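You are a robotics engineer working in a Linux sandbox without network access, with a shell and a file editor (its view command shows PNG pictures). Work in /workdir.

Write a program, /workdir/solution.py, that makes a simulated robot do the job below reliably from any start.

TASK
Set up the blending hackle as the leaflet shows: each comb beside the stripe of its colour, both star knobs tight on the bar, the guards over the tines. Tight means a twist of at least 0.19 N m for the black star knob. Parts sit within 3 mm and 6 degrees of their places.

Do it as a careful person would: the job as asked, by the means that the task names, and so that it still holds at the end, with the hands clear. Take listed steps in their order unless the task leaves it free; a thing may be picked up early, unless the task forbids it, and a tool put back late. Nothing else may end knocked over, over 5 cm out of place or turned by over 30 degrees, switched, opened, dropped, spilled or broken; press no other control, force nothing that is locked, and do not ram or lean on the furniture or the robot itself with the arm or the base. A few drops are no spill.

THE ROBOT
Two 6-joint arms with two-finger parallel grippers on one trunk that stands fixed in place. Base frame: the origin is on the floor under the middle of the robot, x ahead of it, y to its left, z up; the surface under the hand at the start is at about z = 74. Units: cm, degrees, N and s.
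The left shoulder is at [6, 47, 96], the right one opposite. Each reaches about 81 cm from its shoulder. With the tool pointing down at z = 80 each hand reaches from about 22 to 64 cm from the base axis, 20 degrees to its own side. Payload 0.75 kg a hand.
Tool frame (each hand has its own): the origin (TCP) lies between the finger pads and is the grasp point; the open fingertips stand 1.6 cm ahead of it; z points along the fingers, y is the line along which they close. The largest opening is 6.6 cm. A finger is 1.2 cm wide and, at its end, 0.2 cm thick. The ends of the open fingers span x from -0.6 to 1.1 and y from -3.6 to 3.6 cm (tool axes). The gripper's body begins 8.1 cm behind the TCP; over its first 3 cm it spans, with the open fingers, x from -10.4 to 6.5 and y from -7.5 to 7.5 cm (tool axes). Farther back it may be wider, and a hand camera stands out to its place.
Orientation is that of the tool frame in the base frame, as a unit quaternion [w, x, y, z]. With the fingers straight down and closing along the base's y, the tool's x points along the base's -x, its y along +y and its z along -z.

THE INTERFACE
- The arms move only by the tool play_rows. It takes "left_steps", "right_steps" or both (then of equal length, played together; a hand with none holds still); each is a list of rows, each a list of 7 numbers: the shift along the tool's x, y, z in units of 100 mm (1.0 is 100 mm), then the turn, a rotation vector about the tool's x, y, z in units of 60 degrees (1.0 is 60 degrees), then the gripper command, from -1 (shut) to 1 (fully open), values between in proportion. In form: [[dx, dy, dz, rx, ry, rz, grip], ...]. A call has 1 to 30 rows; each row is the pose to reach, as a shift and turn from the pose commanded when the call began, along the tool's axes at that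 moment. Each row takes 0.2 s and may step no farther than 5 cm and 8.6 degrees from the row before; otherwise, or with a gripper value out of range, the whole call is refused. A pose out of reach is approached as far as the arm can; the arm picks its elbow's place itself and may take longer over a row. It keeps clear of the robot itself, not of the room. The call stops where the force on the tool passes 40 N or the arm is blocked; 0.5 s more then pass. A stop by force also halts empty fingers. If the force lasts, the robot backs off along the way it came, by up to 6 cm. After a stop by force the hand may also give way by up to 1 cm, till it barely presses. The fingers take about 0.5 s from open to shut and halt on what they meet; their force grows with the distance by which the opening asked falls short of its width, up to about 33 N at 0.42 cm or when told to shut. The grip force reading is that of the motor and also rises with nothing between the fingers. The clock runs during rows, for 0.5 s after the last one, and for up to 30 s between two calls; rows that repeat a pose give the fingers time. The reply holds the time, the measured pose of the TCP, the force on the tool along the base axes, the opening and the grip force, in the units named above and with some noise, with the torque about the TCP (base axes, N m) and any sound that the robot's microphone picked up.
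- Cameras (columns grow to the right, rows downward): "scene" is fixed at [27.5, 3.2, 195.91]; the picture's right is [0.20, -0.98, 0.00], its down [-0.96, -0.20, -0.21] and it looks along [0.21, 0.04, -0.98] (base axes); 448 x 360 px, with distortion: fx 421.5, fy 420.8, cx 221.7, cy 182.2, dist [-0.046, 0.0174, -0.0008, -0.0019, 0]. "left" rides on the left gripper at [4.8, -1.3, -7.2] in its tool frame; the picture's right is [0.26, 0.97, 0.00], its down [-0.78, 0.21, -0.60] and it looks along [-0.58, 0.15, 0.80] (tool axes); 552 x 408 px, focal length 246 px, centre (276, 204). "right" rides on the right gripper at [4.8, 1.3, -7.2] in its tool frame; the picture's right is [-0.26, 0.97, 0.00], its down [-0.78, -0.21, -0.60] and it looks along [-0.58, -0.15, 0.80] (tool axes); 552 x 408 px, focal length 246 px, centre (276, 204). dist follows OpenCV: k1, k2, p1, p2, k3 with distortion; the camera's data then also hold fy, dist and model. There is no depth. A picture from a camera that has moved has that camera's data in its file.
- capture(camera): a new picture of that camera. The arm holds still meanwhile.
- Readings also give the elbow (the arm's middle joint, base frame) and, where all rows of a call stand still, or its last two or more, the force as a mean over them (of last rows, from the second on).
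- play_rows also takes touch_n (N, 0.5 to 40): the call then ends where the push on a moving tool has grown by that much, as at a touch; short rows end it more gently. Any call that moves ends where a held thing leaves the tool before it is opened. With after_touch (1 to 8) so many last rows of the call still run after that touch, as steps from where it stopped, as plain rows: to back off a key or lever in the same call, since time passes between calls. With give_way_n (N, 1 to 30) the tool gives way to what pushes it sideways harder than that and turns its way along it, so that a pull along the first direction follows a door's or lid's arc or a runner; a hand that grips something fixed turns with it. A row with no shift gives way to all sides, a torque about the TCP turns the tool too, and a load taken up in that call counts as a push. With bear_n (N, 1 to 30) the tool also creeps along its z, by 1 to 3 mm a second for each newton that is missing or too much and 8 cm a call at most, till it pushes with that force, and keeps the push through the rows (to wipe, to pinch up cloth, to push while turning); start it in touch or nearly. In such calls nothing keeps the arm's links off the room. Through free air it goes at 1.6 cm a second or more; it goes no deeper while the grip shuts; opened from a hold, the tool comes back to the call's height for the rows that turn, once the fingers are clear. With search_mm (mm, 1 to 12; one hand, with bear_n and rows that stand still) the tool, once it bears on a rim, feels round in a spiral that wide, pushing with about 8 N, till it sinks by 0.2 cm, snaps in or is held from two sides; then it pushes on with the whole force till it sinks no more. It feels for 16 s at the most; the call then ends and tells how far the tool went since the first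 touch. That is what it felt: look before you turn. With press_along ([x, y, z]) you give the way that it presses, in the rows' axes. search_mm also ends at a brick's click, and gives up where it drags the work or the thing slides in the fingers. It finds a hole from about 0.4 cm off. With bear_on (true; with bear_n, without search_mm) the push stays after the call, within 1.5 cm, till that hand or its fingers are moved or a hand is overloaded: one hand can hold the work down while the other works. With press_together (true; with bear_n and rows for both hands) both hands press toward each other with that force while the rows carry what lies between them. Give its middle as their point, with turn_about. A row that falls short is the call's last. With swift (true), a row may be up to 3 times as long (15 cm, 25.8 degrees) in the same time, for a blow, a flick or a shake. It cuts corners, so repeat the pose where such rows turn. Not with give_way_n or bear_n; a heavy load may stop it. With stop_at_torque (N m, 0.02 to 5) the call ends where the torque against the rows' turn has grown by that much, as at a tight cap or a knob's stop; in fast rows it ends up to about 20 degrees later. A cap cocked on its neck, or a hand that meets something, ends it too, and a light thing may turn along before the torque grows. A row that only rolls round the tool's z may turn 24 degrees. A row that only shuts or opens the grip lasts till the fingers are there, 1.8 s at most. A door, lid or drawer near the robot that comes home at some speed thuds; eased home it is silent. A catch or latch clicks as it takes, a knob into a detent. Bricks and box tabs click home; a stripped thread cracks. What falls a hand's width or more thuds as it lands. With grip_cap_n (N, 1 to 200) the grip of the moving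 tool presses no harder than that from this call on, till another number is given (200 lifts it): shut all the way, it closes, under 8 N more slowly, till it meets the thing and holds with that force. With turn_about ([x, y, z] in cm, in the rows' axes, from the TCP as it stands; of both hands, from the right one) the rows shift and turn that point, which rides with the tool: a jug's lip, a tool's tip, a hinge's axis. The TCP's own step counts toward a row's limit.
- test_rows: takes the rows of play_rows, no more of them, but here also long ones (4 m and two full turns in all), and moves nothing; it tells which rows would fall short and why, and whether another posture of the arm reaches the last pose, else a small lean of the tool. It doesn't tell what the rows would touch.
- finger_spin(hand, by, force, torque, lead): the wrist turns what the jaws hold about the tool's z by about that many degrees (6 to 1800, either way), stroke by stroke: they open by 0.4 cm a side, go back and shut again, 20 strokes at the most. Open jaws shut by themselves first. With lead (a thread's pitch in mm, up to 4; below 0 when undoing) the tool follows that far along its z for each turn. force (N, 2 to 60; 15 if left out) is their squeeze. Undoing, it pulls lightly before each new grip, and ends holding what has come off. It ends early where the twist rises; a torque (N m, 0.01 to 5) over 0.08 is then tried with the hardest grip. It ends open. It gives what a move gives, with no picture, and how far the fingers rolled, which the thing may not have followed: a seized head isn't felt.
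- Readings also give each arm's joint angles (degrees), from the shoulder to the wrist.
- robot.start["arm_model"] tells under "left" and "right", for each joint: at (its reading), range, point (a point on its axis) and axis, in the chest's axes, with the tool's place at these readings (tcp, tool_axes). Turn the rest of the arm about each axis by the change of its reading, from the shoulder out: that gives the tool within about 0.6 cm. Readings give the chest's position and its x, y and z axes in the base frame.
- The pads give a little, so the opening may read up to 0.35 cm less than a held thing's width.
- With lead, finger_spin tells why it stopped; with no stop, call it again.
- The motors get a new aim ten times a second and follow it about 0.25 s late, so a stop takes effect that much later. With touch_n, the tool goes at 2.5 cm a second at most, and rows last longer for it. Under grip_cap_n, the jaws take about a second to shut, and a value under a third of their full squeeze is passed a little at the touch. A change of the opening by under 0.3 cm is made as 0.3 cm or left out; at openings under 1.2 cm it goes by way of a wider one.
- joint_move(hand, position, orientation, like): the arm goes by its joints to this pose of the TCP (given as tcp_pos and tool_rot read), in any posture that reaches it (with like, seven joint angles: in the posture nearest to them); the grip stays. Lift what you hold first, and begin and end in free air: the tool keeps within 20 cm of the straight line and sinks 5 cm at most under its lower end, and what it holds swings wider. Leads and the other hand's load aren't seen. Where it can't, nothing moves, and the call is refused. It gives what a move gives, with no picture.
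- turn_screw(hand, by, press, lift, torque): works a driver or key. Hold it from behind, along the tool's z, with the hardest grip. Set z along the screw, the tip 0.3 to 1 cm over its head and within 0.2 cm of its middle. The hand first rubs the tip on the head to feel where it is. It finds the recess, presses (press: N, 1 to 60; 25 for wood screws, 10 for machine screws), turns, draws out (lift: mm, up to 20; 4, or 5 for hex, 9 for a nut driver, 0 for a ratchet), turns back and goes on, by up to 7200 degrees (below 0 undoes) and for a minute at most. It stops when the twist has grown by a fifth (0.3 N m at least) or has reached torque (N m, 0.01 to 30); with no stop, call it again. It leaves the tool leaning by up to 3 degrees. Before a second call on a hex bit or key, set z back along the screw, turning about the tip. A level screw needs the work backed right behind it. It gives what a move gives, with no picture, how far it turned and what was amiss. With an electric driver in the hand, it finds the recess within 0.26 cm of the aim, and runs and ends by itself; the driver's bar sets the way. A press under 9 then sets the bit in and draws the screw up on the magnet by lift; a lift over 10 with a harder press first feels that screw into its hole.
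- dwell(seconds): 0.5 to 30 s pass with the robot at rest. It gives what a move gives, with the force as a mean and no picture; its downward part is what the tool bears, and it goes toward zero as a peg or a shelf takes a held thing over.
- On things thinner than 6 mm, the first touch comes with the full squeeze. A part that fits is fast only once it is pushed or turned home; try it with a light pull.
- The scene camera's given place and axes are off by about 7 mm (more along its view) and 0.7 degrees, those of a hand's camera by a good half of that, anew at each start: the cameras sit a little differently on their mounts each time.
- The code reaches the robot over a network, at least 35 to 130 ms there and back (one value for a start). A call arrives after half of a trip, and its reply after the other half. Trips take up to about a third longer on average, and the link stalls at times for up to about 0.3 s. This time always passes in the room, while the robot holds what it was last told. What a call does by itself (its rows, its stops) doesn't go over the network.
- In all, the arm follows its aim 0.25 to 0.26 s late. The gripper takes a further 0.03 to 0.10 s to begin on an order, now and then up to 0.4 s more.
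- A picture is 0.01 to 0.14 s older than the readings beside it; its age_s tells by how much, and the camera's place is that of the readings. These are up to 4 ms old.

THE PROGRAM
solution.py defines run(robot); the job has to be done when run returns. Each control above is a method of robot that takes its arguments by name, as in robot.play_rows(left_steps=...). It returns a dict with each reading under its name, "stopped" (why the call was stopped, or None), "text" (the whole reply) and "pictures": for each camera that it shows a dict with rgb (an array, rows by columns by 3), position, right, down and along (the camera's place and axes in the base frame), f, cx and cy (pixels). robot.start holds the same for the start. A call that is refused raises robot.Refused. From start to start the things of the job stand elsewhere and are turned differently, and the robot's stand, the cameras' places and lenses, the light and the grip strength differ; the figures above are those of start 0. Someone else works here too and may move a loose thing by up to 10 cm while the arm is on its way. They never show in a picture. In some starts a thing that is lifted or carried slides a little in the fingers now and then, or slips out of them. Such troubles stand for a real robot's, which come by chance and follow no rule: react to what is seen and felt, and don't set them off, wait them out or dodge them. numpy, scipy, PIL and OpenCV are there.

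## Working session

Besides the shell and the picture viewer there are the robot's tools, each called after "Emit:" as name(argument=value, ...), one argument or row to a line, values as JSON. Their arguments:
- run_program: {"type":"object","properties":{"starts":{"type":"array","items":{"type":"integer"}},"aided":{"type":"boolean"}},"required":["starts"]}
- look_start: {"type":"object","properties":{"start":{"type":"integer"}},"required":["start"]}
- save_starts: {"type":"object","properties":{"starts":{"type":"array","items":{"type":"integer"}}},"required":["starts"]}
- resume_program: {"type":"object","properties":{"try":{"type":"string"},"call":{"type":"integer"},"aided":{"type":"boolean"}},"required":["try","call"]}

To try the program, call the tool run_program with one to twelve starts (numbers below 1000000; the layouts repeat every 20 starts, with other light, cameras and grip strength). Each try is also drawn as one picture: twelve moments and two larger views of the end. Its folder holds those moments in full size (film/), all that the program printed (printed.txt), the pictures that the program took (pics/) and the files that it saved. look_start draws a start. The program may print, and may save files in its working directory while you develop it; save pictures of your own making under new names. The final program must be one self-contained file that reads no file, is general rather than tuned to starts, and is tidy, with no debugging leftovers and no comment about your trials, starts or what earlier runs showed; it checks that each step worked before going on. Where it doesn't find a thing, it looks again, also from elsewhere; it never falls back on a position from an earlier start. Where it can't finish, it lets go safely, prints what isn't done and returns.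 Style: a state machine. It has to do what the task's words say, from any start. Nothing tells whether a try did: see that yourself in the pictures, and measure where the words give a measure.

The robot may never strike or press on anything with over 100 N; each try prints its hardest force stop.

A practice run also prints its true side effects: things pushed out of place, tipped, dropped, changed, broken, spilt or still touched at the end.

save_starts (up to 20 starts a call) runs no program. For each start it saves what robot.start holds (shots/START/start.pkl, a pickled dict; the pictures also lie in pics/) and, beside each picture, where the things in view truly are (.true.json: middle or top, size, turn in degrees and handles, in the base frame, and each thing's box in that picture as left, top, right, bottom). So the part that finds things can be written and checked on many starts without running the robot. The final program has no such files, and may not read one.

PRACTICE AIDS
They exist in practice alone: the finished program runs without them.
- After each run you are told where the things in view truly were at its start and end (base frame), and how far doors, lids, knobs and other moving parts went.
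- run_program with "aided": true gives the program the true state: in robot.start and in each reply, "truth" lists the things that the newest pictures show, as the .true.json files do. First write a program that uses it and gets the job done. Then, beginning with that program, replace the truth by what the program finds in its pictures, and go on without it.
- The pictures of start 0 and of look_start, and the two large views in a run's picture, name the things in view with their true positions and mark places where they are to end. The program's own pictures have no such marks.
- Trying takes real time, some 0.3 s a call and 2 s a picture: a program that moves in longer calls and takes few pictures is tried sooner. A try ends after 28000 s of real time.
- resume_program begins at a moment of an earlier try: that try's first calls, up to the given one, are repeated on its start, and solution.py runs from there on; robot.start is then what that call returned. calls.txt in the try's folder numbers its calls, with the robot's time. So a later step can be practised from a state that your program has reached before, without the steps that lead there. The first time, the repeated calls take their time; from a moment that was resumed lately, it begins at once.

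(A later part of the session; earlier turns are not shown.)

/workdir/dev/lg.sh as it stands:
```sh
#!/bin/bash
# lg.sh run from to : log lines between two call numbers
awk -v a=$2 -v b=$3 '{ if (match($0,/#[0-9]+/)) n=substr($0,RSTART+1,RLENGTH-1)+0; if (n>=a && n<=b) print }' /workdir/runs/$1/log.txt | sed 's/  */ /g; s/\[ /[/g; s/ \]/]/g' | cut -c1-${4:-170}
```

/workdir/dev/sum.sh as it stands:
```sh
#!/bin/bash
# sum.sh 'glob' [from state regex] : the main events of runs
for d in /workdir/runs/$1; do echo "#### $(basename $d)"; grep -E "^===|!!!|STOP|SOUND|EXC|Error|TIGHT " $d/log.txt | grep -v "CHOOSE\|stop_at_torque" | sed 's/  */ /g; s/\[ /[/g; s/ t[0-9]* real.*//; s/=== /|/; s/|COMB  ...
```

Emit:
run_program(
  starts=[201,205,208,209,219,204,215,216,217,218,206,207],
)

```text
start 201: the program ran to its end; ended at 1648 s after 894 calls; force stops 0; side effects: none; picture: runs/028_start201/film.png
truly, at the start (base frame, cm): hackle block middle [45.2, 0.8, 76.8], turned -137.0 degrees; fine blue comb middle [54.6, 41.1, 79.2], turned 21.0 degrees; fine blue comb middle [48.9, 32.5, 79.2], turned -44.0 degrees; fine blue comb middle [30.5, 27.4, 79.2], turned -58.0 degrees; fine blue comb middle [56.2, 25.0, 79.2], turned 85.0 degrees; coarse red comb middle [54.5, 36.6, 79.2], turned -12.0 degrees; coarse red comb middle [39.3, 40.9, 79.2], turned -106.0 degrees; coarse red comb middle [36.6, 25.2, 79.2], turned 107.0 degrees; coarse red comb middle [30.2, 37.0, 79.2], turned 38.0 degrees; clamp bar middle [43.7, -24.5, 75.9], turned -7.0 degrees; tine guard middle [43.0, -30.5, 76.6], turned -7.0 degrees; tine guard middle [42.4, -36.0, 76.6], turned -7.0 degrees; black star knob middle [33.6, -38.9, 75.5], turned 44.0 degrees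; black star knob middle [38.3, -41.3, 75.5], turned 30.0 degrees; hackle bar tray middle [42.7, -33.0, 74.6], turned -97.0 degrees; hackle comb tray middle [43.2, 33.7, 74.6], turned -86.0 degrees
truly, at the end (base frame, cm): hackle block middle [36.9, 1.8, 76.8], turned -106.0 degrees; fine blue comb middle [39.2, 3.5, 81.0], turned -106.0 degrees; fine blue comb middle [38.0, -0.9, 81.0], turned -106.0 degrees; fine blue comb middle [36.7, -5.1, 81.0], turned -106.0 degrees; fine blue comb middle [40.5, 7.8, 81.0], turned 74.0 degrees; coarse red comb middle [37.2, 8.7, 81.0], turned -106.0 degrees; coarse red comb middle [34.6, 0.1, 81.0], turned -106.0 degrees; coarse red comb middle [36.0, 4.5, 81.0], turned 74.0 degrees; coarse red comb middle [33.4, -4.2, 81.0], turned -106.0 degrees; clamp bar middle [37.0, 1.9, 78.2], turned 74.0 degrees; tine guard middle [43.0, -30.5, 76.6], turned -7.0 degrees; tine guard middle [36.6, -33.3, 76.0], turned -3.0 degrees; black star knob middle [40.4, 13.5, 79.7], turned 18.0 degrees; black star knob middle [33.5, -9.9, 79.7], turned 87.0 degrees; hackle bar tray middle [42.7, -33.0, 74.6], turned -97.0 degrees; hackle comb tray middle [43.2, 33.7, 74.6], turned -86.0 degrees
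tighten: the knob is not tight yet
guard: the right arm was stopped: stopped in row 7 (right hand): the held thing left the tool; the commanded pose is now the measured one
guard: the fingers did not get the guard
guard: the fingers did not get the guard
guard: the fingers can't get at the guard
guard: the fingers can't get at the guard
guard: the fingers did not get the guard
guard: the fingers did not get the guard

start 205: the program ran to its end; ended at 1563 s after 803 calls; force stops 0; side effects: none; picture: runs/028_start205/film.png
truly, at the start (base frame, cm): hackle block middle [53.7, -2.6, 76.8], turned -175.0 degrees; fine blue comb middle [58.6, 42.0, 79.2], turned -163.0 degrees; fine blue comb middle [52.6, 32.1, 79.2], turned 109.0 degrees; fine blue comb middle [36.8, 24.7, 79.2], turned 14.0 degrees; fine blue comb middle [60.8, 23.5, 79.2], turned -12.0 degrees; coarse red comb middle [62.0, 33.9, 79.2], turned -103.0 degrees; coarse red comb middle [49.7, 40.6, 79.2], turned -96.0 degrees; coarse red comb middle [47.3, 25.8, 79.2], turned -100.0 degrees; coarse red comb middle [43.8, 30.0, 79.2], turned -63.0 degrees; clamp bar middle [48.3, -27.7, 75.9], turned -1.0 degrees; tine guard middle [48.2, -33.7, 76.6], turned -1.0 degrees; tine guard middle [48.1, -39.2, 76.6], turned -1.0 degrees; black star knob middle [34.9, -40.8, 75.5], turned 125.0 degrees; black star knob middle [43.9, -43.2, 75.5], turned 34.0 degrees; hackle bar tray middle [48.1, -36.2, 74.6], turned -91.0 degrees
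truly, at the end (base frame, cm): hackle block middle [38.6, 2.5, 76.8], turned -104.0 degrees; fine blue comb middle [39.8, -0.1, 81.0], turned 76.0 degrees; fine blue comb middle [38.7, -4.5, 81.0], turned -104.0 degrees; coarse red comb middle [38.5, 9.4, 81.0], turned -104.0 degrees; coarse red comb middle [36.4, 0.7, 81.0], turned -104.0 degrees; coarse red comb middle [37.5, 5.1, 81.0], turned -104.0 degrees; coarse red comb middle [35.4, -3.7, 81.0], turned -104.0 degrees; clamp bar middle [38.5, 2.5, 78.2], turned 76.0 degrees; tine guard middle [36.9, 2.8, 85.0], turned 76.0 degrees; tine guard middle [40.3, 2.1, 85.0], turned 76.0 degrees; black star knob middle [41.5, 14.4, 79.7], turned -38.0 degrees; black star knob middle [35.7, -9.4, 79.7], turned 17.0 degrees; hackle bar tray middle [48.1, -36.2, 74.6], turned -91.0 degrees; hackle comb tray middle [48.5, 33.2, 74.6], turned -99.0 degrees
The hackle is set up.

start 208: the program ran to its end; ended at 2035 s after 1316 calls; force stops 1, the hardest at 40 N; side effects: none; picture: runs/028_start208/film.png
truly, at the start (base frame, cm): hackle block middle [53.6, -5.8, 76.8], turned 3.0 degrees; fine blue comb middle [67.8, 33.2, 79.2], turned -132.0 degrees; fine blue comb middle [49.4, 28.3, 79.2], turned -177.0 degrees; fine blue comb middle [39.5, 18.9, 79.2], turned -71.0 degrees; fine blue comb middle [60.4, 20.8, 79.2], turned -140.0 degrees; coarse red comb middle [65.8, 28.8, 79.2], turned -173.0 degrees; coarse red comb middle [57.6, 32.4, 79.2], turned -45.0 degrees; coarse red comb middle [52.7, 22.8, 79.2], turned -146.0 degrees; coarse red comb middle [37.9, 31.3, 79.2], turned 80.0 degrees; clamp bar middle [53.3, -20.9, 75.9], turned -13.0 degrees; tine guard middle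 [56.6, -31.0, 76.6], turned -3.0 degrees; tine guard middle [56.3, -36.5, 76.6], turned -3.0 degrees; black star knob middle [42.5, -44.0, 75.5], turned -92.0 degrees; black star knob middle [50.9, -44.5, 75.5], turned -99.0 degrees; hackle bar tray middle [56.4, -33.5, 74.6], turned -93.0 degrees
truly, at the end (base frame, cm): hackle block middle [40.4, -3.6, 76.8], turned -85.0 degrees; fine blue comb middle [41.5, 3.3, 81.0], turned 95.0 degrees; fine blue comb middle [42.3, -5.6, 81.0], turned 95.0 degrees; fine blue comb middle [42.7, -10.1, 81.0], turned -85.0 degrees; fine blue comb middle [41.9, -1.2, 81.0], turned 95.0 degrees; coarse red comb middle [38.1, 3.0, 81.0], turned 95.0 degrees; coarse red comb middle [38.5, -1.5, 81.0], turned -85.0 degrees; coarse red comb middle [38.9, -6.0, 81.0], turned 95.0 degrees; coarse red comb middle [39.3, -10.4, 81.0], turned 95.0 degrees; clamp bar middle [40.4, -3.7, 78.2], turned 95.0 degrees; tine guard middle [38.7, -3.8, 85.0], turned -85.0 degrees; tine guard middle [42.1, -3.4, 85.0], turned 95.0 degrees; black star knob middle [39.3, 8.6, 79.7], turned 136.0 degrees; black star knob middle [41.5, -15.7, 79.7], turned 54.0 degrees; hackle comb tray middle [52.8, 27.8, 74.6], turned -96.0 degrees; hackle bar tray middle [56.4, -33.5, 74.6], turned -93.0 degrees
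stage: the fingers did not get the knob
guard: the fingers did not get the guard
The hackle is set up.

start 209: the program ran to its end; ended at 1558 s after 878 calls; force stops 0; side effects: none; picture: runs/028_start209/film.png
truly, at the start (base frame, cm): hackle block middle [42.4, 4.4, 76.8], turned -8.0 degrees; fine blue comb middle [57.4, 44.5, 79.2], turned 150.0 degrees; fine blue comb middle [47.4, 32.8, 79.2], turned -142.0 degrees; fine blue comb middle [29.3, 29.2, 79.2], turned 79.0 degrees; fine blue comb middle [50.3, 25.8, 79.2], turned -39.0 degrees; coarse red comb middle [53.2, 34.0, 79.2], turned 57.0 degrees; coarse red comb middle [46.4, 45.1, 79.2], turned 14.0 degrees; coarse red comb middle [35.2, 25.4, 79.2], turned -9.0 degrees; coarse red comb middle [32.4, 41.4, 79.2], turned -87.0 degrees; clamp bar middle [40.0, -25.1, 75.9], turned 1.0 degrees; tine guard middle [46.6, -32.8, 76.6], turned -2.0 degrees; tine guard middle [46.4, -38.3, 76.6], turned -2.0 degrees; black star knob middle [33.4, -44.2, 75.5], turned -69.0 degrees; black star knob middle [41.6, -42.9, 75.5], turned -32.0 degrees; hackle comb tray middle [43.9, 34.9, 74.6], turned -87.0 degrees
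truly, at the end (base frame, cm): hackle block middle [34.6, 3.1, 76.8], turned 70.0 degrees; fine blue comb middle [35.4, 10.0, 81.0], turned 70.0 degrees; fine blue comb middle [32.2, 1.5, 81.0], turned 69.0 degrees; fine blue comb middle [30.7, -2.6, 81.0], turned 70.0 degrees; fine blue comb middle [33.8, 5.8, 81.0], turned -110.0 degrees; coarse red comb middle [38.6, 8.8, 81.0], turned -110.0 degrees; coarse red comb middle [37.0, 4.6, 81.0], turned -110.0 degrees; coarse red comb middle [35.4, 0.3, 81.0], turned -110.0 degrees; coarse red comb middle [33.9, -3.8, 81.0], turned -111.0 degrees; clamp bar middle [34.6, 3.1, 78.2], turned 69.0 degrees; tine guard middle [33.0, 3.7, 85.0], turned 70.0 degrees; tine guard middle [36.2, 2.5, 85.0], turned 70.0 degrees; black star knob middle [38.9, 14.5, 79.7], turned 137.0 degrees; black star knob middle [30.3, -8.3, 79.7], turned -4.0 degrees; hackle comb tray middle [43.9, 34.9, 74.6], turned -87.0 degrees; hackle bar tray middle [46.5, -35.3, 74.6], turned -92.0 degrees
The hackle is set up.

start 219: the program ran to its end; ended at 1595 s after 905 calls; force stops 0; side effects: none; picture: runs/028_start219/film.png
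truly, at the start (base frame, cm): hackle block middle [47.0, -6.4, 76.8], turned -155.0 degrees; fine blue comb middle [62.7, 39.8, 79.2], turned -36.0 degrees; fine blue comb middle [52.4, 33.4, 79.2], turned 171.0 degrees; fine blue comb middle [34.4, 23.4, 79.2], turned 153.0 degrees; fine blue comb middle [61.9, 22.0, 79.2], turned 59.0 degrees; coarse red comb middle [61.5, 32.9, 79.2], turned 173.0 degrees; coarse red comb middle [53.0, 38.1, 79.2], turned -121.0 degrees; coarse red comb middle [50.6, 27.3, 79.2], turned 14.0 degrees; coarse red comb middle [33.8, 30.0, 79.2], turned -42.0 degrees; clamp bar middle [57.3, -26.4, 75.9], turned -175.0 degrees; tine guard middle [51.0, -31.5, 76.6], turned 4.0 degrees; tine guard middle [51.4, -37.0, 76.6], turned 4.0 degrees; black star knob middle [47.2, -44.8, 75.5], turned -19.0 degrees; black star knob middle [58.7, -44.4, 75.5], turned 112.0 degrees; art batt leaflet middle [75.1, 88.0, 83.3], turned -90.0 degrees; hackle bar tray middle [51.2, -34.0, 74.6], turned -86.0 degrees
truly, at the end (base frame, cm): hackle block middle [36.6, 0.5, 76.8], turned -103.0 degrees; fine blue comb middle [38.8, 2.3, 81.0], turned -104.0 degrees; fine blue comb middle [37.7, -2.1, 81.0], turned 77.0 degrees; fine blue comb middle [36.7, -6.5, 81.0], turned 76.0 degrees; fine blue comb middle [39.8, 6.6, 81.0], turned -103.0 degrees; coarse red comb middle [36.5, 7.5, 81.0], turned 76.0 degrees; coarse red comb middle [34.4, -1.3, 81.0], turned 76.0 degrees; coarse red comb middle [35.5, 3.0, 81.0], turned -103.0 degrees; coarse red comb middle [33.4, -5.6, 81.0], turned -103.0 degrees; clamp bar middle [36.6, 0.6, 78.2], turned -103.0 degrees; tine guard middle [35.0, 1.0, 85.0], turned 77.0 degrees; tine guard middle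 [38.2, 0.0, 85.0], turned 77.0 degrees; black star knob middle [39.4, 12.3, 79.7], turned 154.0 degrees; black star knob middle [33.7, -11.4, 79.7], turned -144.0 degrees; hackle comb tray middle [48.1, 32.6, 74.6], turned -93.0 degrees; hackle bar tray middle [51.2, -34.0, 74.6], turned -86.0 degrees
tighten: the knob is not tight yet
The hackle is set up.

start 204: the program ran to its end; ended at 1626 s after 936 calls; force stops 0; side effects: hackle guard1 is still touched; picture: runs/028_start204/film.png
truly, at the start (base frame, cm): hackle block middle [51.9, 5.6, 76.8], turned -14.0 degrees; fine blue comb middle [55.2, 42.9, 79.2], turned -180.0 degrees; fine blue comb middle [50.8, 35.3, 79.2], turned -119.0 degrees; fine blue comb middle [32.5, 29.4, 79.2], turned 96.0 degrees; fine blue comb middle [60.4, 24.7, 79.2], turned -18.0 degrees; coarse red comb middle [59.1, 29.9, 79.2], turned -44.0 degrees; coarse red comb middle [40.7, 40.0, 79.2], turned -163.0 degrees; coarse red comb middle [41.6, 24.5, 79.2], turned 84.0 degrees; coarse red comb middle [35.0, 35.3, 79.2], turned 89.0 degrees; clamp bar middle [52.6, -23.1, 75.9], turned 11.0 degrees; tine guard middle [49.2, -31.1, 76.6], turned -6.0 degrees; tine guard middle [43.5, -35.9, 76.5], turned 178.0 degrees; black star knob middle [34.4, -47.6, 75.3], turned -178.0 degrees; black star knob middle [45.5, -42.7, 75.5], turned -156.0 degrees; hackle bar tray middle [48.9, -33.6, 74.6], turned -96.0 degrees; hackle comb tray middle [46.7, 32.0, 74.6], turned -93.0 degrees
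truly, at the end (base frame, cm): hackle block middle [38.3, -1.2, 76.8], turned -80.0 degrees; fine blue comb middle [39.4, 1.2, 81.0], turned 99.0 degrees; fine blue comb middle [40.1, -3.2, 81.0], turned 99.0 degrees; fine blue comb middle [40.8, -7.6, 81.0], turned 99.0 degrees; fine blue comb middle [38.7, 5.7, 81.0], turned -81.0 degrees; coarse red comb middle [35.5, 5.1, 81.0], turned -80.0 degrees; coarse red comb middle [37.1, -3.7, 81.0], turned 99.0 degrees; coarse red comb middle [36.3, 0.7, 81.0], turned 99.0 degrees; coarse red comb middle [37.8, -8.2, 81.0], turned 100.0 degrees; clamp bar middle [38.3, -1.3, 78.2], turned 99.0 degrees; tine guard middle [29.2, -28.2, 75.3], turned 92.0 degrees; tine guard middle [39.4, -1.2, 85.0], turned -81.0 degrees; black star knob middle [40.3, -13.2, 79.7], turned 88.0 degrees; black star knob middle [36.3, 10.8, 79.7], turned 81.0 degrees; hackle bar tray middle [48.9, -33.6, 74.6], turned -96.0 degrees; hackle comb tray middle [46.7, 32.0, 74.6], turned -93.0 degrees
bar: the right arm was stopped: stopped in row 11 (right hand): the held thing left the tool; the commanded pose is now the measured one
knob: the knob lies otherwise than it seemed
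knob: the knob lies otherwise than it seemed
stage: the knob lies otherwise than it seemed
guard: the fingers did not get the guard
guard: the guard is not where it was
guard: the block is not where it was
guard: the fingers did not get the guard

start 215: the program ran to its end; ended at 1377 s after 798 calls; force stops 2, the hardest at 48 N; side effects: hackle bar is still touched; hackle knob0 is still touched; picture: runs/028_start215/film.png
truly, at the start (base frame, cm): hackle block middle [41.9, -11.7, 76.8], turned -15.0 degrees; fine blue comb middle [57.1, 32.7, 79.2], turned -27.0 degrees; fine blue comb middle [45.9, 29.5, 79.2], turned 137.0 degrees; fine blue comb middle [33.0, 20.6, 79.2], turned 154.0 degrees; fine blue comb middle [56.1, 22.5, 79.2], turned 123.0 degrees; coarse red comb middle [51.3, 25.2, 79.2], turned 68.0 degrees; coarse red comb middle [41.9, 39.7, 79.2], turned -39.0 degrees; coarse red comb middle [44.5, 19.4, 79.2], turned -85.0 degrees; coarse red comb middle [34.0, 28.8, 79.2], turned -26.0 degrees; clamp bar middle [39.9, -28.7, 75.9], turned 15.0 degrees; tine guard middle [45.4, -35.8, 76.6], turned 1.0 degrees; tine guard middle [50.9, -40.5, 76.5], turned -8.0 degrees; black star knob middle [31.6, -47.3, 75.5], turned 153.0 degrees; black star knob middle [47.1, -47.9, 75.5], turned -91.0 degrees; hackle bar tray middle [45.5, -38.3, 74.6], turned -89.0 degrees; hackle comb tray middle [43.3, 30.1, 74.6], turned -99.0 degrees
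truly, at the end (base frame, cm): hackle block middle [37.1, -4.0, 76.8], turned -69.0 degrees; fine blue comb middle [37.9, -1.3, 81.0], turned -69.0 degrees; fine blue comb middle [41.1, -9.7, 81.0], turned 111.0 degrees; fine blue comb middle [39.5, -5.4, 81.0], turned 111.0 degrees; fine blue comb middle [36.3, 2.9, 81.0], turned 111.0 degrees; coarse red comb middle [33.1, 1.7, 81.0], turned -69.0 degrees; coarse red comb middle [37.9, -11.0, 81.0], turned -70.0 degrees; coarse red comb middle [34.8, -2.5, 81.0], turned -69.0 degrees; coarse red comb middle [36.3, -6.7, 81.0], turned -69.0 degrees; clamp bar middle [37.2, -4.1, 79.3], turned 111.0 degrees; tine guard middle [45.4, -35.8, 76.6], turned 1.0 degrees; tine guard middle [50.9, -40.5, 76.5], turned -8.0 degrees; black star knob middle [32.0, 51.8, 74.9], turned 29.0 degrees; hackle bar tray middle [45.5, -38.3, 74.6], turned -89.0 degrees; hackle comb tray middle [43.3, 30.1, 74.6], turned -99.0 degrees; hackle leaflet middle [77.1, -19.4, 87.3], turned -96.0 degrees
stage: the right arm was stopped: stopped in row 23 (right hand): the held thing left the tool; the commanded pose is now the measured one
comb: the left hand can't reach there
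recover: something is in the left hand's way
bar: the right arm was stopped: stopped in row 7 (left hand): the force on the tool passed its limit at 48 N (the readings are from after the stop); the commanded pose is now the measured one
bar: the left hand can't reach there
recover: something is in the left hand's way
bar: the bar does not go into its place
bar: the right arm was stopped: stopped in row 7 (left hand): the force on the tool passed its limit at 41 N (the readings are from after the stop); the commanded pose is now the measured one

start 216: the program ran to its end; ended at 1527 s after 867 calls; force stops 0; side effects: none; picture: runs/028_start216/film.png
truly, at the start (base frame, cm): hackle block middle [47.6, 3.4, 76.8], turned 15.0 degrees; fine blue comb middle [60.6, 39.8, 79.2], turned 145.0 degrees; fine blue comb middle [45.3, 35.5, 79.2], turned 175.0 degrees; fine blue comb middle [42.0, 26.2, 79.2], turned 111.0 degrees; fine blue comb middle [57.9, 27.1, 79.2], turned 159.0 degrees; coarse red comb middle [56.6, 33.3, 79.2], turned -99.0 degrees; coarse red comb middle [54.1, 38.5, 79.2], turned -1.0 degrees; coarse red comb middle [49.9, 24.5, 79.2], turned 166.0 degrees; coarse red comb middle [33.9, 34.9, 79.2], turned 129.0 degrees; clamp bar middle [46.4, -21.6, 75.9], turned 7.0 degrees; tine guard middle [48.8, -27.6, 76.6], turned 5.0 degrees; tine guard middle [47.7, -33.0, 76.6], turned 7.0 degrees; black star knob middle [33.1, -43.0, 75.5], turned -5.0 degrees; black star knob middle [50.2, -40.4, 75.5], turned 45.0 degrees; hackle bar tray middle [47.4, -30.0, 74.6], turned -83.0 degrees; hackle comb tray middle [47.7, 34.4, 74.6], turned -97.0 degrees
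truly, at the end (base frame, cm): hackle block middle [40.5, 3.6, 76.8], turned 73.0 degrees; fine blue comb middle [39.5, 6.2, 81.0], turned 73.0 degrees; fine blue comb middle [36.9, -2.4, 81.0], turned 73.0 degrees; fine blue comb middle [38.2, 1.9, 81.0], turned 73.0 degrees; fine blue comb middle [40.8, 10.6, 81.0], turned 74.0 degrees; coarse red comb middle [44.1, 9.6, 81.0], turned -107.0 degrees; coarse red comb middle [41.5, 1.0, 81.0], turned -107.0 degrees; coarse red comb middle [42.7, 5.3, 81.0], turned 73.0 degrees; coarse red comb middle [40.2, -3.3, 81.0], turned 73.0 degrees; clamp bar middle [40.5, 3.7, 78.2], turned 73.0 degrees; tine guard middle [38.9, 4.1, 85.0], turned 73.0 degrees; tine guard middle [42.1, 3.2, 85.0], turned 73.0 degrees; black star knob middle [44.0, 15.3, 79.7], turned -161.0 degrees; black star knob middle [36.9, -8.1, 79.7], turned 150.0 degrees; hackle comb tray middle [47.7, 34.4, 74.6], turned -97.0 degrees; hackle bar tray middle [47.4, -30.0, 74.6], turned -83.0 degrees
The hackle is set up.

start 217: the program ran to its end; ended at 1554 s after 893 calls; force stops 2, the hardest at 41 N; side effects: none; picture: runs/028_start217/film.png
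truly, at the start (base frame, cm): hackle block middle [53.4, -10.8, 76.8], turned 49.0 degrees; fine blue comb middle [68.4, 33.3, 79.2], turned -82.0 degrees; fine blue comb middle [53.4, 26.2, 79.2], turned -86.0 degrees; fine blue comb middle [50.4, 19.3, 79.2], turned -108.0 degrees; fine blue comb middle [66.4, 22.8, 79.2], turned -58.0 degrees; coarse red comb middle [60.0, 27.2, 79.2], turned 115.0 degrees; coarse red comb middle [56.9, 33.7, 79.2], turned 14.0 degrees; coarse red comb middle [57.2, 18.3, 79.2], turned -86.0 degrees; coarse red comb middle [47.6, 28.5, 79.2], turned 66.0 degrees; clamp bar middle [57.5, -35.4, 75.9], turned 178.0 degrees; tine guard middle [54.3, -42.4, 76.6], turned -11.0 degrees; tine guard middle [49.3, -46.7, 76.4], turned -23.0 degrees; black star knob middle [36.9, -50.8, 75.5], turned 19.0 degrees; black star knob middle [54.6, -55.1, 75.5], turned -160.0 degrees; hackle comb tray middle [53.4, 26.2, 74.6], turned -87.0 degrees; hackle bar tray middle [53.8, -44.9, 74.6], turned -101.0 degrees
truly, at the end (base frame, cm): hackle block middle [38.9, -4.1, 76.8], turned 92.0 degrees; fine blue comb middle [37.0, -2.0, 81.0], turned -88.0 degrees; fine blue comb middle [37.4, -10.9, 81.0], turned -88.0 degrees; fine blue comb middle [37.3, -6.5, 81.0], turned -88.0 degrees; fine blue comb middle [37.0, 1.5, 81.4], turned -87.0 degrees; coarse red comb middle [40.5, -1.8, 81.0], turned 92.0 degrees; coarse red comb middle [40.7, -6.3, 81.0], turned -88.0 degrees; coarse red comb middle [40.3, 2.7, 81.0], turned -88.0 degrees; coarse red comb middle [40.8, -10.8, 81.0], turned 92.0 degrees; clamp bar middle [47.6, -11.2, 74.6], turned -88.0 degrees; tine guard middle [37.1, -4.2, 85.4], turned 92.0 degrees; tine guard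 middle [40.6, -4.0, 85.0], turned 92.0 degrees; black star knob middle [38.5, 8.1, 79.7], turned 32.0 degrees; black star knob middle [39.3, -16.3, 79.7], turned -59.0 degrees; hackle comb tray middle [53.4, 26.2, 74.6], turned -87.0 degrees; hackle bar tray middle [53.8, -44.9, 74.6], turned -101.0 degrees
comb: the blue comb does not sit in its place
bar: the left arm was stopped: stopped in row 7 (left hand): the force on the tool passed its limit at 40 N (the readings are from after the stop); the commanded pose is now the measured one
bar: the left arm was stopped: stopped in row 7 (left hand): the force on the tool passed its limit at 41 N (the readings are from after the stop); the commanded pose is now the measured one
Not done: 1 x blue comb not fitted, 1 x bar not fitted, a guard hangs askew

start 218: the program ran to its end; ended at 1783 s after 1070 calls; force stops 1, the hardest at 40 N; side effects: none; picture: runs/028_start218/film.png
truly, at the start (base frame, cm): hackle block middle [51.3, 4.1, 76.8], turned -21.0 degrees; fine blue comb middle [66.6, 39.7, 79.2], turned 105.0 degrees; fine blue comb middle [53.3, 31.9, 79.2], turned -90.0 degrees; fine blue comb middle [41.9, 21.4, 79.2], turned 149.0 degrees; fine blue comb middle [58.5, 23.5, 79.2], turned 96.0 degrees; coarse red comb middle [59.9, 28.9, 79.2], turned 2.0 degrees; coarse red comb middle [56.4, 37.3, 79.2], turned 69.0 degrees; coarse red comb middle [53.2, 24.4, 79.2], turned -92.0 degrees; coarse red comb middle [42.1, 32.7, 79.2], turned 111.0 degrees; clamp bar middle [53.2, -24.0, 75.9], turned 0.0 degrees; tine guard middle [53.2, -30.0, 76.6], turned 0.0 degrees; tine guard middle [57.3, -35.8, 76.4], turned 163.0 degrees; black star knob middle [39.1, -37.4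, 75.5], turned 66.0 degrees; black star knob middle [57.7, -43.7, 75.5], turned -43.0 degrees; hackle bar tray middle [53.2, -32.5, 74.6], turned -90.0 degrees
truly, at the end (base frame, cm): hackle block middle [39.5, -0.6, 76.8], turned -88.0 degrees; fine blue comb middle [41.0, 6.2, 81.0], turned 92.0 degrees; fine blue comb middle [41.5, -7.2, 81.0], turned 92.0 degrees; coarse red comb middle [37.6, 6.1, 81.0], turned -88.0 degrees; coarse red comb middle [37.9, -2.9, 81.0], turned -88.0 degrees; coarse red comb middle [37.8, 1.6, 81.0], turned -88.0 degrees; coarse red comb middle [38.0, -7.3, 81.0], turned 92.0 degrees; clamp bar middle [39.6, -0.5, 78.2], turned 92.0 degrees; tine guard middle [41.3, -0.6, 85.0], turned 92.0 degrees; tine guard middle [37.9, -0.4, 85.0], turned -88.0 degrees; black star knob middle [39.1, 11.6, 79.7], turned 8.0 degrees; black star knob middle [40.0, -12.7, 79.7], turned 110.0 degrees; hackle comb tray middle [53.3, 31.8, 74.6], turned -91.0 degrees; hackle bar tray middle [53.2, -32.5, 74.6], turned -90.0 degrees
bar: the left arm was stopped: stopped in row 5 (right hand): the held thing left the tool; the commanded pose is now the measured one
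bar: the right arm was stopped: stopped in row 7 (left hand): the held thing left the tool; the commanded pose is now the measured one
The hackle is set up.

start 206: the program ran to its end; ended at 1380 s after 774 calls; force stops 0; side effects: none; picture: runs/028_start206/film.png
truly, at the start (base frame, cm): hackle block middle [46.6, -3.1, 76.8], turned -148.0 degrees; fine blue comb middle [53.3, 36.3, 79.2], turned 31.0 degrees; fine blue comb middle [43.1, 33.5, 79.2], turned -99.0 degrees; fine blue comb middle [39.4, 30.8, 79.2], turned -103.0 degrees; fine blue comb middle [53.4, 25.8, 79.2], turned -121.0 degrees; coarse red comb middle [54.6, 31.1, 79.2], turned -38.0 degrees; coarse red comb middle [47.5, 43.4, 79.2], turned 27.0 degrees; coarse red comb middle [44.6, 24.4, 79.2], turned 173.0 degrees; coarse red comb middle [28.9, 35.8, 79.2], turned 114.0 degrees; clamp bar middle [51.2, -26.3, 75.9], turned -16.0 degrees; tine guard middle [45.1, -32.0, 76.6], turned -9.0 degrees; tine guard middle [44.3, -37.5, 76.6], turned -9.0 degrees; black star knob middle [37.5, -45.0, 75.5], turned -47.0 degrees; black star knob middle [42.4, -43.3, 75.5], turned -99.0 degrees; hackle comb tray middle [43.1, 33.5, 74.6], turned -100.0 degrees; hackle bar tray middle [44.7, -34.5, 74.6], turned -99.0 degrees
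truly, at the end (base frame, cm): hackle block middle [34.8, -0.3, 76.8], turned -106.0 degrees; fine blue comb middle [37.1, 1.3, 81.0], turned -106.0 degrees; fine blue comb middle [35.8, -3.0, 81.0], turned -106.0 degrees; fine blue comb middle [34.5, -7.3, 81.0], turned 74.0 degrees; fine blue comb middle [38.3, 5.7, 81.0], turned -106.0 degrees; coarse red comb middle [35.0, 6.7, 81.0], turned -106.0 degrees; coarse red comb middle [32.6, -2.0, 81.0], turned -106.0 degrees; coarse red comb middle [33.8, 2.4, 81.0], turned 74.0 degrees; coarse red comb middle [31.2, -6.3, 81.0], turned 74.0 degrees; clamp bar middle [34.8, -0.2, 78.2], turned 74.0 degrees; tine guard middle [33.2, 0.1, 85.0], turned 73.0 degrees; tine guard middle [36.4, -0.8, 85.0], turned 74.0 degrees; black star knob middle [38.2, 11.4, 79.7], turned 148.0 degrees; black star knob middle [31.4, -12.0, 79.7], turned -55.0 degrees; hackle comb tray middle [43.1, 33.5, 74.6], turned -100.0 degrees; hackle bar tray middle [44.7, -34.5, 74.6], turned -99.0 degrees
The hackle is set up.

start 207: the program ran to its end; ended at 1817 s after 1090 calls; force stops 0; side effects: none; picture: runs/028_start207/film.png
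truly, at the start (base frame, cm): hackle block middle [51.4, 6.8, 76.8], turned 168.0 degrees; fine blue comb middle [56.8, 44.2, 79.2], turned -3.0 degrees; fine blue comb middle [53.0, 32.8, 79.2], turned -138.0 degrees; fine blue comb middle [36.5, 26.0, 79.2], turned -50.0 degrees; fine blue comb middle [61.8, 27.9, 79.2], turned 60.0 degrees; coarse red comb middle [56.0, 38.0, 79.2], turned 31.0 degrees; coarse red comb middle [49.8, 41.5, 79.2], turned 12.0 degrees; coarse red comb middle [46.3, 29.1, 79.2], turned -2.0 degrees; coarse red comb middle [43.1, 38.8, 79.2], turned -1.0 degrees; clamp bar middle [49.1, -12.9, 74.6], turned 156.0 degrees; tine guard middle [47.7, -32.1, 76.6], turned -1.0 degrees; tine guard middle [47.6, -37.6, 76.6], turned -1.0 degrees; black star knob middle [34.3, -39.5, 75.5], turned 114.0 degrees; black star knob middle [41.7, -41.4, 75.5], turned 102.0 degrees; hackle bar tray middle [47.6, -34.6, 74.6], turned -91.0 degrees; hackle comb tray middle [47.7, 35.1, 74.6], turned -95.0 degrees
truly, at the end (base frame, cm): hackle block middle [36.0, 0.9, 76.8], turned 96.0 degrees; fine blue comb middle [34.1, 2.9, 81.0], turned -84.0 degrees; fine blue comb middle [34.6, -1.5, 81.0], turned 96.0 degrees; fine blue comb middle [35.0, -5.9, 81.0], turned -84.0 degrees; fine blue comb middle [33.6, 7.4, 81.0], turned -84.0 degrees; coarse red comb middle [37.0, 7.8, 81.0], turned -84.0 degrees; coarse red comb middle [37.5, 3.3, 81.0], turned -84.0 degrees; coarse red comb middle [37.9, -1.2, 81.0], turned -84.0 degrees; coarse red comb middle [38.4, -5.6, 81.0], turned -84.0 degrees; clamp bar middle [36.1, 1.0, 78.2], turned -84.0 degrees; tine guard middle [34.3, 0.8, 85.0], turned 96.0 degrees; tine guard middle [37.7,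 1.2, 85.0], turned 96.0 degrees; black star knob middle [34.7, 13.1, 79.7], turned 53.0 degrees; black star knob middle [37.2, -11.2, 79.7], turned 139.0 degrees; hackle bar tray middle [47.6, -34.6, 74.6], turned -91.0 degrees; hackle comb tray middle [47.7, 35.1, 74.6], turned -95.0 degrees
stage: the knob is not where it was
bar: there is no room for the bar
guard: something is in the left hand's way
The hackle is set up.
```

```bash
cd /workdir && cp -r src src_v5 && dev/sum.sh '028_start2{01,04,15,17}' 70 2>&1 | head -5; for r in 201 204 215 217; do dev/sum.sh 028_start$r 90; done | cut -c1-2600
```

```text
#### 028_start2{01,04,15,17}
grep: /workdir/runs/028_start2{01,04,15,17}/log.txt: No such file or directory

#### 028_start201
|STAGE #16 |STAGE #29 t45 t64 c64 c89 c107 c135 c157 c180 c200 c222 |BAR #255 |BAR #268 |KNOB #298 |TIGHTEN #324  tighten #483l share 0.91 n 96 TIGHT height 0.11 !!! tighten: the knob is not tight yet |TIGHTEN #488  tighten #494l share 0.92 n 97 TIGHT height 0.09 |KNOB #500 #539 STOP play_rows {'touch_n': 1} clock: 982.8 #548 STOP play_rows {'bear_n': 8, 'search_mm': 4, 'press_along': [0.31978437939631704, 0.006461519641436417, 0 |TIGHTEN #550  tighten #711r share 0.68 n 71 TIGHT height 0.12 |GUARD #718 #726 STOP play_rows {} clock: 1390.3 !!! guard: the right arm was stopped: stopped in row 7 (right hand): the held thing left the tool; the command |RECOVER #726 |SURVEY #730 |GUARD #755 !!! guard: the fingers did not get the guard |RECOVER #763 |SURVEY #764 |GUARD #789 !!! guard: the fingers did not get the guard |RECOVER #797 |SURVEY #798 |GUARD #823 !!! guard: the fingers can't get at the guard |GUARD #828 !!! guard: the fingers can't get at the guard |RECOVER #828 |SURVEY #828 |GUARD #852 !!! guard: the fingers did not get the guard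 |RECOVER #860 |SURVEY #861 |GUARD #886 !!! guard: the fingers did not get the guard |RECOVER #894 
#### 028_start204
|STAGE #16 |STAGE #30 t44 t57 t76 t95 c95 c114 c133 c153 c178 c202 c222 c240 |BAR #258 |BAR #271 #281 STOP play_rows {} clock: 458.9 !!! bar: the right arm was stopped: stopped in row 11 (right hand): the held thing left the tool; the commande |RECOVER #281 |SURVEY #286 |BAR #307 |KNOB #347 |TIGHTEN #366  tighten #526l share 0.93 n 99 TIGHT height 0.07 |KNOB #533 !!! knob: the knob lies otherwise than it seemed |STAGE #536 |STAGE #549 |KNOB #561 !!! knob: the knob lies otherwise than it seemed |STAGE #563 !!! stage: the knob lies otherwise than it seemed |KNOB #569 |TIGHTEN #586  tighten #746r share 0.59 n 65 TIGHT height 0.06 |GUARD #753 |GUARD #784 |GUARD #831 !!! guard: the fingers did not get the guard |RECOVER #836 |SURVEY #837 |GUARD #860 !!! guard: the guard is not where it was |RECOVER #862 |SURVEY #862 |GUARD #885  lower log failed AttributeError("type object 'L' has no attribute 'goals'") !!! guard: the block is not where it was |RECOVER #904 |SURVEY #909 |GUARD #931 !!! guard: the fingers did not get the guard |RECOVER #936 
#### 028_start215
|STAGE #16 #25 STOP play_rows {} clock: 59.5 #25 SOUND ['heard: thud'] !!! stage: the right arm was stopped: stopped in row 23 (right hand): the held thing left the tool; the comman |RECOVER #25 |SURVEY #29 |STAGE #54 |STAGE #67 t81 t100 t119 c119 c138 c160 c184 c202 c234 c252 c270  lower log failed AttributeError("type object 'L' has no attribute 'goals'") !!! comb: the left hand can't reach there |RECOVER #289 !!! recover: something is in the left hand's way |RECOVER #292 |SURVEY #292 c317 |BAR #352 |BAR #365 #412 STOP play_rows {} clock: 683.0 !!! bar: the right arm was stopped: stopped in row 7 (left hand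): the force on the tool passed its limit at 48 |RECOVER #412 |SURVEY #418 |BAR #439 #486 STOP play_rows {'bear_n': 8, 'search_mm': 4, 'press_along': [0.36613935140942183, 0.018061021342041454, 0 !!! bar: the left hand can't reach there |RECOVER #510 !!! recover: something is in the left hand's way |RECOVER #513 |SURVEY #513 |BAR #534 #583 STOP play_rows {'touch_n': 1} clock: 949.8 #587 STOP play_rows {'touch_n': 1} clock: 970.5 #603 STOP play_rows {'touch_n': 1} clock: 1003.8 #621 STOP play_rows {'touch_n': 1} clock: 1038.7 #639 STOP play_rows {'touch_n': 1} clock: 1073.4 #664 STOP play_rows {'touch_n': 1} clock: 1114.6 #667 STOP play_rows {'touch_n': 1} clock: 1134.0 #682 STOP play_rows {'touch_n': 1} clock: 1165.3 #700 STOP play_rows {'touch_n': 1} clock: 1199.4 #725 STOP play_rows {'touch_n': 1} clock: 1240.5 #741 STOP play_rows {'touch_n': 1} clock: 1273.1 #744 STOP play_rows {'touch_n': 1} clock: 1292.7 !!! bar: the bar does not go into its place |RECOVER #746 |SURVEY #752 |BAR #773 #798 STOP play_rows {} clock: 1376.5 !!! bar: the right arm was stopped: stopped in row 7 (left hand): the force on the tool passed its limit at 41 |RECOVER #798 
#### 028_start217
|STAGE #16 |STAGE #30 t44 t60 t78 t98 c98 c123 c141 c159 !!! comb: the blue comb does not sit in its place |RECOVER #186 |SURVEY #186 c210 c230 c250 c268 c286 |BAR #308 |BAR #321 #329 STOP play_rows {} clock: 533.5 !!! bar: the left arm was stopped: stopped in row 7 (left hand): the force on the tool passed its limit at 40  |RECOVER #329 |SURVEY #329 |BAR #350 #355 STOP play_rows {} clock: 579.7 !!! bar: the left arm was stopped: stopped in row 7 (left hand): the force on the tool passed its limit at 41  |RECOVER #355 |SURVEY #355 |KNOB #376 |TIGHTEN #395  tighten #561l share 0.88 n 94 TIGHT height 0.08 |KNOB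 #567 |TIGHTEN #595  tighten #767r share 0.79 n 85 TIGHT height 0.11 |GUARD #773 |GUARD #808 |GUARD #840 |INSPECT #876 |FINISH #892 !!! Not done: 1 x blue comb not fitted, 1 x bar not fitted, a guard hangs askew 
```

```bash
cd /workdir && for r in 205 208 209 219 216 218 206 207; do echo "## $r"; grep -E "ASKEW|!!!|SOUND" runs/028_start$r/log.txt | sed 's/  */ /g; s/array//g; s/askew//' | uniq | cut -c1-150 | tail -9; done
```

```text
## 205
  ASKEW 0 [(([0.05, 1.81]), -0.1, 0)]
  ASKEW 0 [(([0.05, 1.81]), -0.1, 0), (([ 0.12, -1.7 ]), -2.2, 0)]
  ASKEW 0 [(([0.13, 1.77]), -1.2, 0), (([ 0.1 , -1.74]), -2.6, 0)]
!!! The hackle is set up.
## 208
  ASKEW 1 [(([0.01, 1.96]), 6.7, 7)]
  ASKEW 0 [(([0.01, 1.71]), -3.5, 8)]
  ASKEW 1 [(([0.01, 1.71]), -3.5, 8), (([-0.05, -1.46]), 6.8, 0)]
  ASKEW 1 [(([0.01, 1.71]), -3.5, 8), (([ 0.04, -1.91]), -8.4, 1)]
  ASKEW 0 [(([0.01, 1.71]), -3.5, 8), (([-0.02, -1.54]), 4.4, 2)]
  ASKEW 1 [(([0.13, 1.71]), -3.8, 8), (([-0.1, -1.6]), 5.4, 2)]
  ASKEW 0 [(([0.13, 1.71]), -3.8, 8), (([ 0.11, -1.62]), 1.1, 3)]
  ASKEW 0 [(([0.13, 1.72]), -3.7, 8), (([ 0.06, -1.65]), 1.4, 3)]
!!! The hackle is set up.
## 209
  ASKEW 1 [(([-0.03, -1.64]), 4.6, 0)]
  ASKEW 0 [(([ 0.05, -1.73]), 0.5, 1)]
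  ASKEW 1 [(([ 0.05, -1.73]), 0.5, 1), (([0.04, 1.52]), -5.8, 0)]
  ASKEW 1 [(([ 0.05, -1.73]), 0.5, 1), (([0.04, 1.91]), 8.8, 1)]
  ASKEW 0 [(([ 0.05, -1.73]), 0.5, 1), (([-0.03, 1.61]), -3.0, 2)]
  ASKEW 0 [(([ 0.08, -1.67]), 0.6, 1), (([0.06, 1.64]), -3.6, 2)]
!!! The hackle is set up.
## 219
!!! tighten: the knob is not tight yet
  ASKEW 1 [(([-0.07, 1.98]), 7.7, 0)]
  ASKEW 1 [(([-0.28, 1.8 ]), 7.7, 1)]
  ASKEW 1 [(([0.13, 1.46]), -10.7, 2)]
  ASKEW 0 [(([0.08, 1.68]), 0.9, 3)]
  ASKEW 0 [(([0.08, 1.68]), 0.9, 3), (([-0.07, -1.53]), 3.5, 0)]
  ASKEW 0 [(([0.02, 1.68]), -1.0, 3), (([ 0.03, -1.62]), 2.4, 0)]
!!! The hackle is set up.
## 216
  ASKEW 1 [(([-0.07, -1.93]), -6.2, 0)]
  ASKEW 1 [(([ 0.08, -1.52]), 9.3, 1)]
  ASKEW 0 [(([ 0.07, -1.8 ]), -0.6, 2)]
  ASKEW 0 [(([ 0.07, -1.8 ]), -0.6, 2), (([-0.05, 1.69]), 3.6, 0)]
  ASKEW 0 [(([ 0.05, -1.71]), -1.9, 2), (([-0.03, 1.75]), 3.0, 0)]
!!! The hackle is set up.
## 218
!!! bar: the right arm was stopped: stopped in row 7 (left hand): the held thing left the tool; the commanded pose is now the measured one
  ASKEW 1 [(([-0.04, 1.64]), -7.5, 0)]
  ASKEW 1 [(([-0.28, 1.77]), -2.5, 1)]
  ASKEW 1 [(([-0.28, 2.04]), 8.2, 2)]
  ASKEW 1 [(([0.17, 2. ]), 6.8, 3)]
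  ASKEW 0 [(([0.06, 1.82]), 0.1, 4)]
  ASKEW 0 [(([0.06, 1.82]), 0.1, 4), (([-0.12, -1.59]), 1.8, 0)]
  ASKEW 0 [(([0.12, 1.83]), 0.3, 4), (([-0.18, -1.57]), 1.9, 0)]
!!! The hackle is set up.
## 206
  ASKEW 0 [(([-0.01, 1.74]), -1.9, 0)]
  ASKEW 0 [(([-0.01, 1.74]), -1.9, 0), (([ 0.1 , -1.61]), 1.0, 0)]
  ASKEW 0 [(([0.02, 1.77]), -1.5, 0), (([-0.05, -1.57]), 0.9, 0)]
!!! The hackle is set up.
## 207
!!! guard: something is in the left hand's way
  ASKEW 1 [(([-0.29, -1.87]), -3.8, 0)]
  ASKEW 1 [(([ 0.17, -1.71]), 4.4, 1)]
  ASKEW 0 [(([ 0.06, -1.8 ]), 0.6, 2)]
  ASKEW 1 [(([ 0.06, -1.8 ]), 0.6, 2), (([-0. , 1.77]), 6.2, 0)]
  ASKEW 1 [(([ 0.06, -1.8 ]), 0.6, 2), (([-0.01, 1.73]), 5.7, 1)]
  ASKEW 0 [(([ 0.06, -1.8 ]), 0.6, 2), (([-0.04, 1.5 ]), -4.1, 2)]
  ASKEW 0 [(([ 0.11, -1.81]), 0.2, 2), (([0.04, 1.47]), -4.2, 2)]
!!! The hackle is set up.
```

```bash
cd /workdir && dev/lg.sh 028_start201 718 764 190 | grep -v "see_tray\|see_block\|KNOB\|CONFIRM\| l rows" | head -60; dev/lg.sh 028_start204 272 286 190 | head -30
```

```text
 #718 grip r 3.9 -> 3.87 0.0
=== CHOOSE #718 t1377 real 2357
 askew 
=== GUARD #718 t1377 real 2357
 #719 t1381 r rows 18 tip [36.64 -35.15 81.06] miss [0.49 0.14 0.1] lean 12 w 3.87 F [1.8, 0.1, 4.3] 
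 sight #720r share 1.00 n 149 guard [42.34 -35.9 77.81] yaw 173 tilt 0 off [0.22 -0.11 0.14 0.32 -0.08 -0.14]
 #721 grip r 2.9 -> 2.88 0.1
 #722 t1384 r rows 6 tip [36.96 -35.25 76.78] miss [0.08 0.01 0.07] lean 12 w 2.88 F [1.8, 1.1, 3.5] 
 #723 grip r 0.0 -> 1.5 33.2
 #724 t1387 r rows 5 tip [36.58 -35.37 79.59] miss [-0.35 -0.11 -0.15] lean 12 w 1.5 F [-0.7, -0.8, -7.1] 
 see_held #725r share 0.90 n 127 guard moved [-0.03 -0. -0.01 0.04 0.23 0.03]
#726 STOP play_rows {} clock: 1390.3
!!! guard: the right arm was stopped: stopped in row 7 (right hand): the held thing left the tool; the commanded pose is now the measured one
=== RECOVER #726 t1390 real 2370
 #727 t1393 r rows 10 tip [37.07 -35.26 78.39] miss [0.18 -0.01 0.12] lean 12 w 0.0 F [2.3, 0.8, 4.3] 
 see_held #728r share 0.43 n 33 guard moved [-0.03 -0. -0.01 0.04 0.23 0.03]
 #729 grip r 2.9 -> 2.9 0.1
 #730 t1397 r rows 5 tip [36.82 -35.47 81.6] miss [-0.22 -0.24 -0.27] lean 12 w 2.9 F [-0.5, 0.2, -7.3] 
=== SURVEY #730 t1397 real 2375
 #731 t1400 r rows 11 tip [28.9 -34.99 105.7] miss [-0.1 0.01 -0.3] lean 10 w 2.9 F [0.1, 0.8, -5.7] 
 #732 t1401 r rows 5 tip [32.54 -33.38 103.36] miss [-0.1 0.04 0.09] lean 10 w 6.6 F [-6.0, -3.1, -4.2] 
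 #735 t1405 r rows 15 tip [45.6 -50.24 101.22] miss [-0.03 0.17 -0.05] lean 0 w 6.6 F [-8.3, 1.7, -4.4] 
 #738 t1408 r rows 9 tip [45.61 -33.57 101.36] miss [-0.03 -0.16 0.08] lean 0 w 6.6 F [-9.8, -3.7, -4.8] 
 #744 t1415 r rows 9 tip [41.67 -15.52 101.24] miss [0.03 -0.11 -0.04] lean 5 w 6.6 F [-9.5, -8.4, -4.6] 
 #746 t1418 r rows 9 tip [42.13 -34.91 104.18] miss [0.13 0.09 0.18] lean 1 w 6.6 F [8.7, 3.9, 1.7] 
 #747 t1422 r rows 15 tip [28.98 -35.1 106.09] miss [-0.02 -0.1 0.09] lean 10 w 6.6 F [6.0, 3.7, 4.7] 
 spot blue comb edge 22.6 
 -> 0
 spot red comb edge 22.6 
 -> 0
 spot bar edge 22.6 
 -> 0
 spot share 0.00 n 51 guard edge 22.6 
 [42.94 -30.57 77.76] yaw 173 tilt 0 1.00 131
 [40.48 -36.01 79.83] yaw 175 tilt 0 0.71 54
 [42.94 -30.57 77.77] yaw 173 tilt 0 1.00 132
 [36.41 -33.8 77.96] yaw 177 tilt 0 0.84 48
 [67.52 9.47 77.65] yaw 92 tilt 0 0.00 32
 [68.14 -7.16 77.69] yaw 91 tilt 2 0.00 33
 [67.7 16.14 77.92] yaw 91 tilt 10 0.00 51
 [36.36 -29.82 77.96] yaw 173 tilt 1 0.69 87
 -> 2
 spot knob edge 22.6 
 -> 0
=== CHOOSE #755 t1432 real 2407
 askew 
=== GUARD #755 t1432 real 2407
 #757 t1441 r rows 11 tip [30.03 -33.32 81.32] miss [0.04 0.09 0.06] lean 12 w 4.0 F [1.1, 1.2, 3.7] 
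 sight #758r share 0.82 n 132 guard [35.4 -32.96 81.39] yaw 177 tilt 3 off [1.05 -0.77 3.43 -1.32 -3.21 0.32]
 #759 t1443 r rows 7 tip [29.15 -32.51 85.12] miss [-0.02 0.19 0.07] lean 9 w 4.0 F [0.4, 0.6, 3.7] 
 sight #760r share 0.80 n 121 guard [35.32 -32.78 82.78] yaw 177 tilt 2 off [0.17 -0.21 1.38 -0.08 1.21 0.17]
 #761 grip r 2.9 -> 2.9 0.1
 #762 t1446 r rows 6 tip [29.85 -32.41 81.91] miss [0.06 0.07 0.03] lean 10 w 2.9 F [2.6, 1.4, 3.1] 
 #763 grip r 0.0 -> 0.0 25.6
!!! guard: the fingers did not get the guard
=== RECOVER #763 t1447 real 2419
 #764 grip r 1.4 -> 1.41 0.0
=== SURVEY #764 t1449 real 2420
 #272 t448 r rows 13 tip [50.63 -11.6 79.15] miss [0.15 0.1 0.55] lean 22 w 3.94 F [2.2, 1.7, 3.2] 
 #272 t448 l rows 17 tip [46.88 12.54 78.61] miss [0.03 -0.07 0.06] lean 22 w 4.0 F [1.7, -1.3, 3.6] 
 sight #273r share 0.99 n 171 bar [48.59 0.4 75.15] yaw 98 tilt 1 off [-0.03 0.09 -0.01 -0.75 -0.23 -0.15]
 sight #274l share 0.89 n 151 bar [48.64 0.38 75.11] yaw 98 tilt 1 off [-0.06 0.04 -0.04 -0.26 0.1 -0.28]
 #275 grip r 3.7 -> 3.65 0.1
 #275 grip l 3.7 -> 3.71 0.0
 #276 t452 r rows 7 tip [50.02 -10.33 74.18] miss [-0.12 -0.25 -0.2] lean 22 w 3.65 F [-7.8, -4.9, 3.6] 
 #276 t452 l rows 7 tip [47.02 10.95 74.26] miss [-0.12 0.08 -0.07] lean 22 w 3.71 F [-3.9, 1.9, 3.5] 
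 #277 grip r 0.0 -> 2.26 27.7
 #277 grip l 0.0 -> 2.26 26.9
 #278 t454 r rows 5 tip [49.93 -10.16 76.74] miss [-0.19 0.07 -0.45] lean 22 w 2.26 F [6.2, 4.0, -7.7] 
 #278 t454 l rows 5 tip [46.89 11.06 76.94] miss [-0.17 0.07 -0.32] lean 22 w 2.26 F [0.2, -0.5, -7.3] 
 see_held #279r share 0.86 n 156 bar moved [0.07 -0.06 -0.06 -0.36 0.1 -0.21]
 see_held #280l share 0.89 n 164 bar moved [0.12 -0.02 0.1 0.25 -0.2 0.12]
#281 STOP play_rows {} clock: 458.9
!!! bar: the right arm was stopped: stopped in row 11 (right hand): the held thing left the tool; the commanded pose is now the measured one
=== RECOVER #281 t459 real 617
 #282 t462 l rows 12 tip [47.14 11.06 75.59] miss [0.07 0.17 -0.12] lean 22 w 2.26 F [0.9, 0.5, 2.1] 
 #282 t462 r rows 12 tip [50.18 -10.22 75.74] miss [0.03 0.08 0.] lean 22 w 0.0 F [2.8, 2.0, 3.5] 
 see_held #283l share 0.97 n 171 bar moved [0.11 -0.05 -0.46 0.84 -3.21 0.36]
 see_held #284r share 0.89 n 95 bar moved [-0.11 0.19 1.57 0.95 0.05 -0.15]
 #285 grip l 3.7 -> 3.65 0.0
 #285 grip r 3.7 -> 3.71 0.1
 #286 t466 l rows 5 tip [46.85 11.02 78.72] miss [-0.13 0.08 -0.3] lean 21 w 3.65 F [0.3, -0.4, -5.9] 
 #286 t466 r rows 5 tip [50.02 -10.3 78.66] miss [-0.12 -0.09 -0.56] lean 22 w 3.71 F [1.7, 0.3, -6.5] 
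=== SURVEY #286 t466 real 627
```

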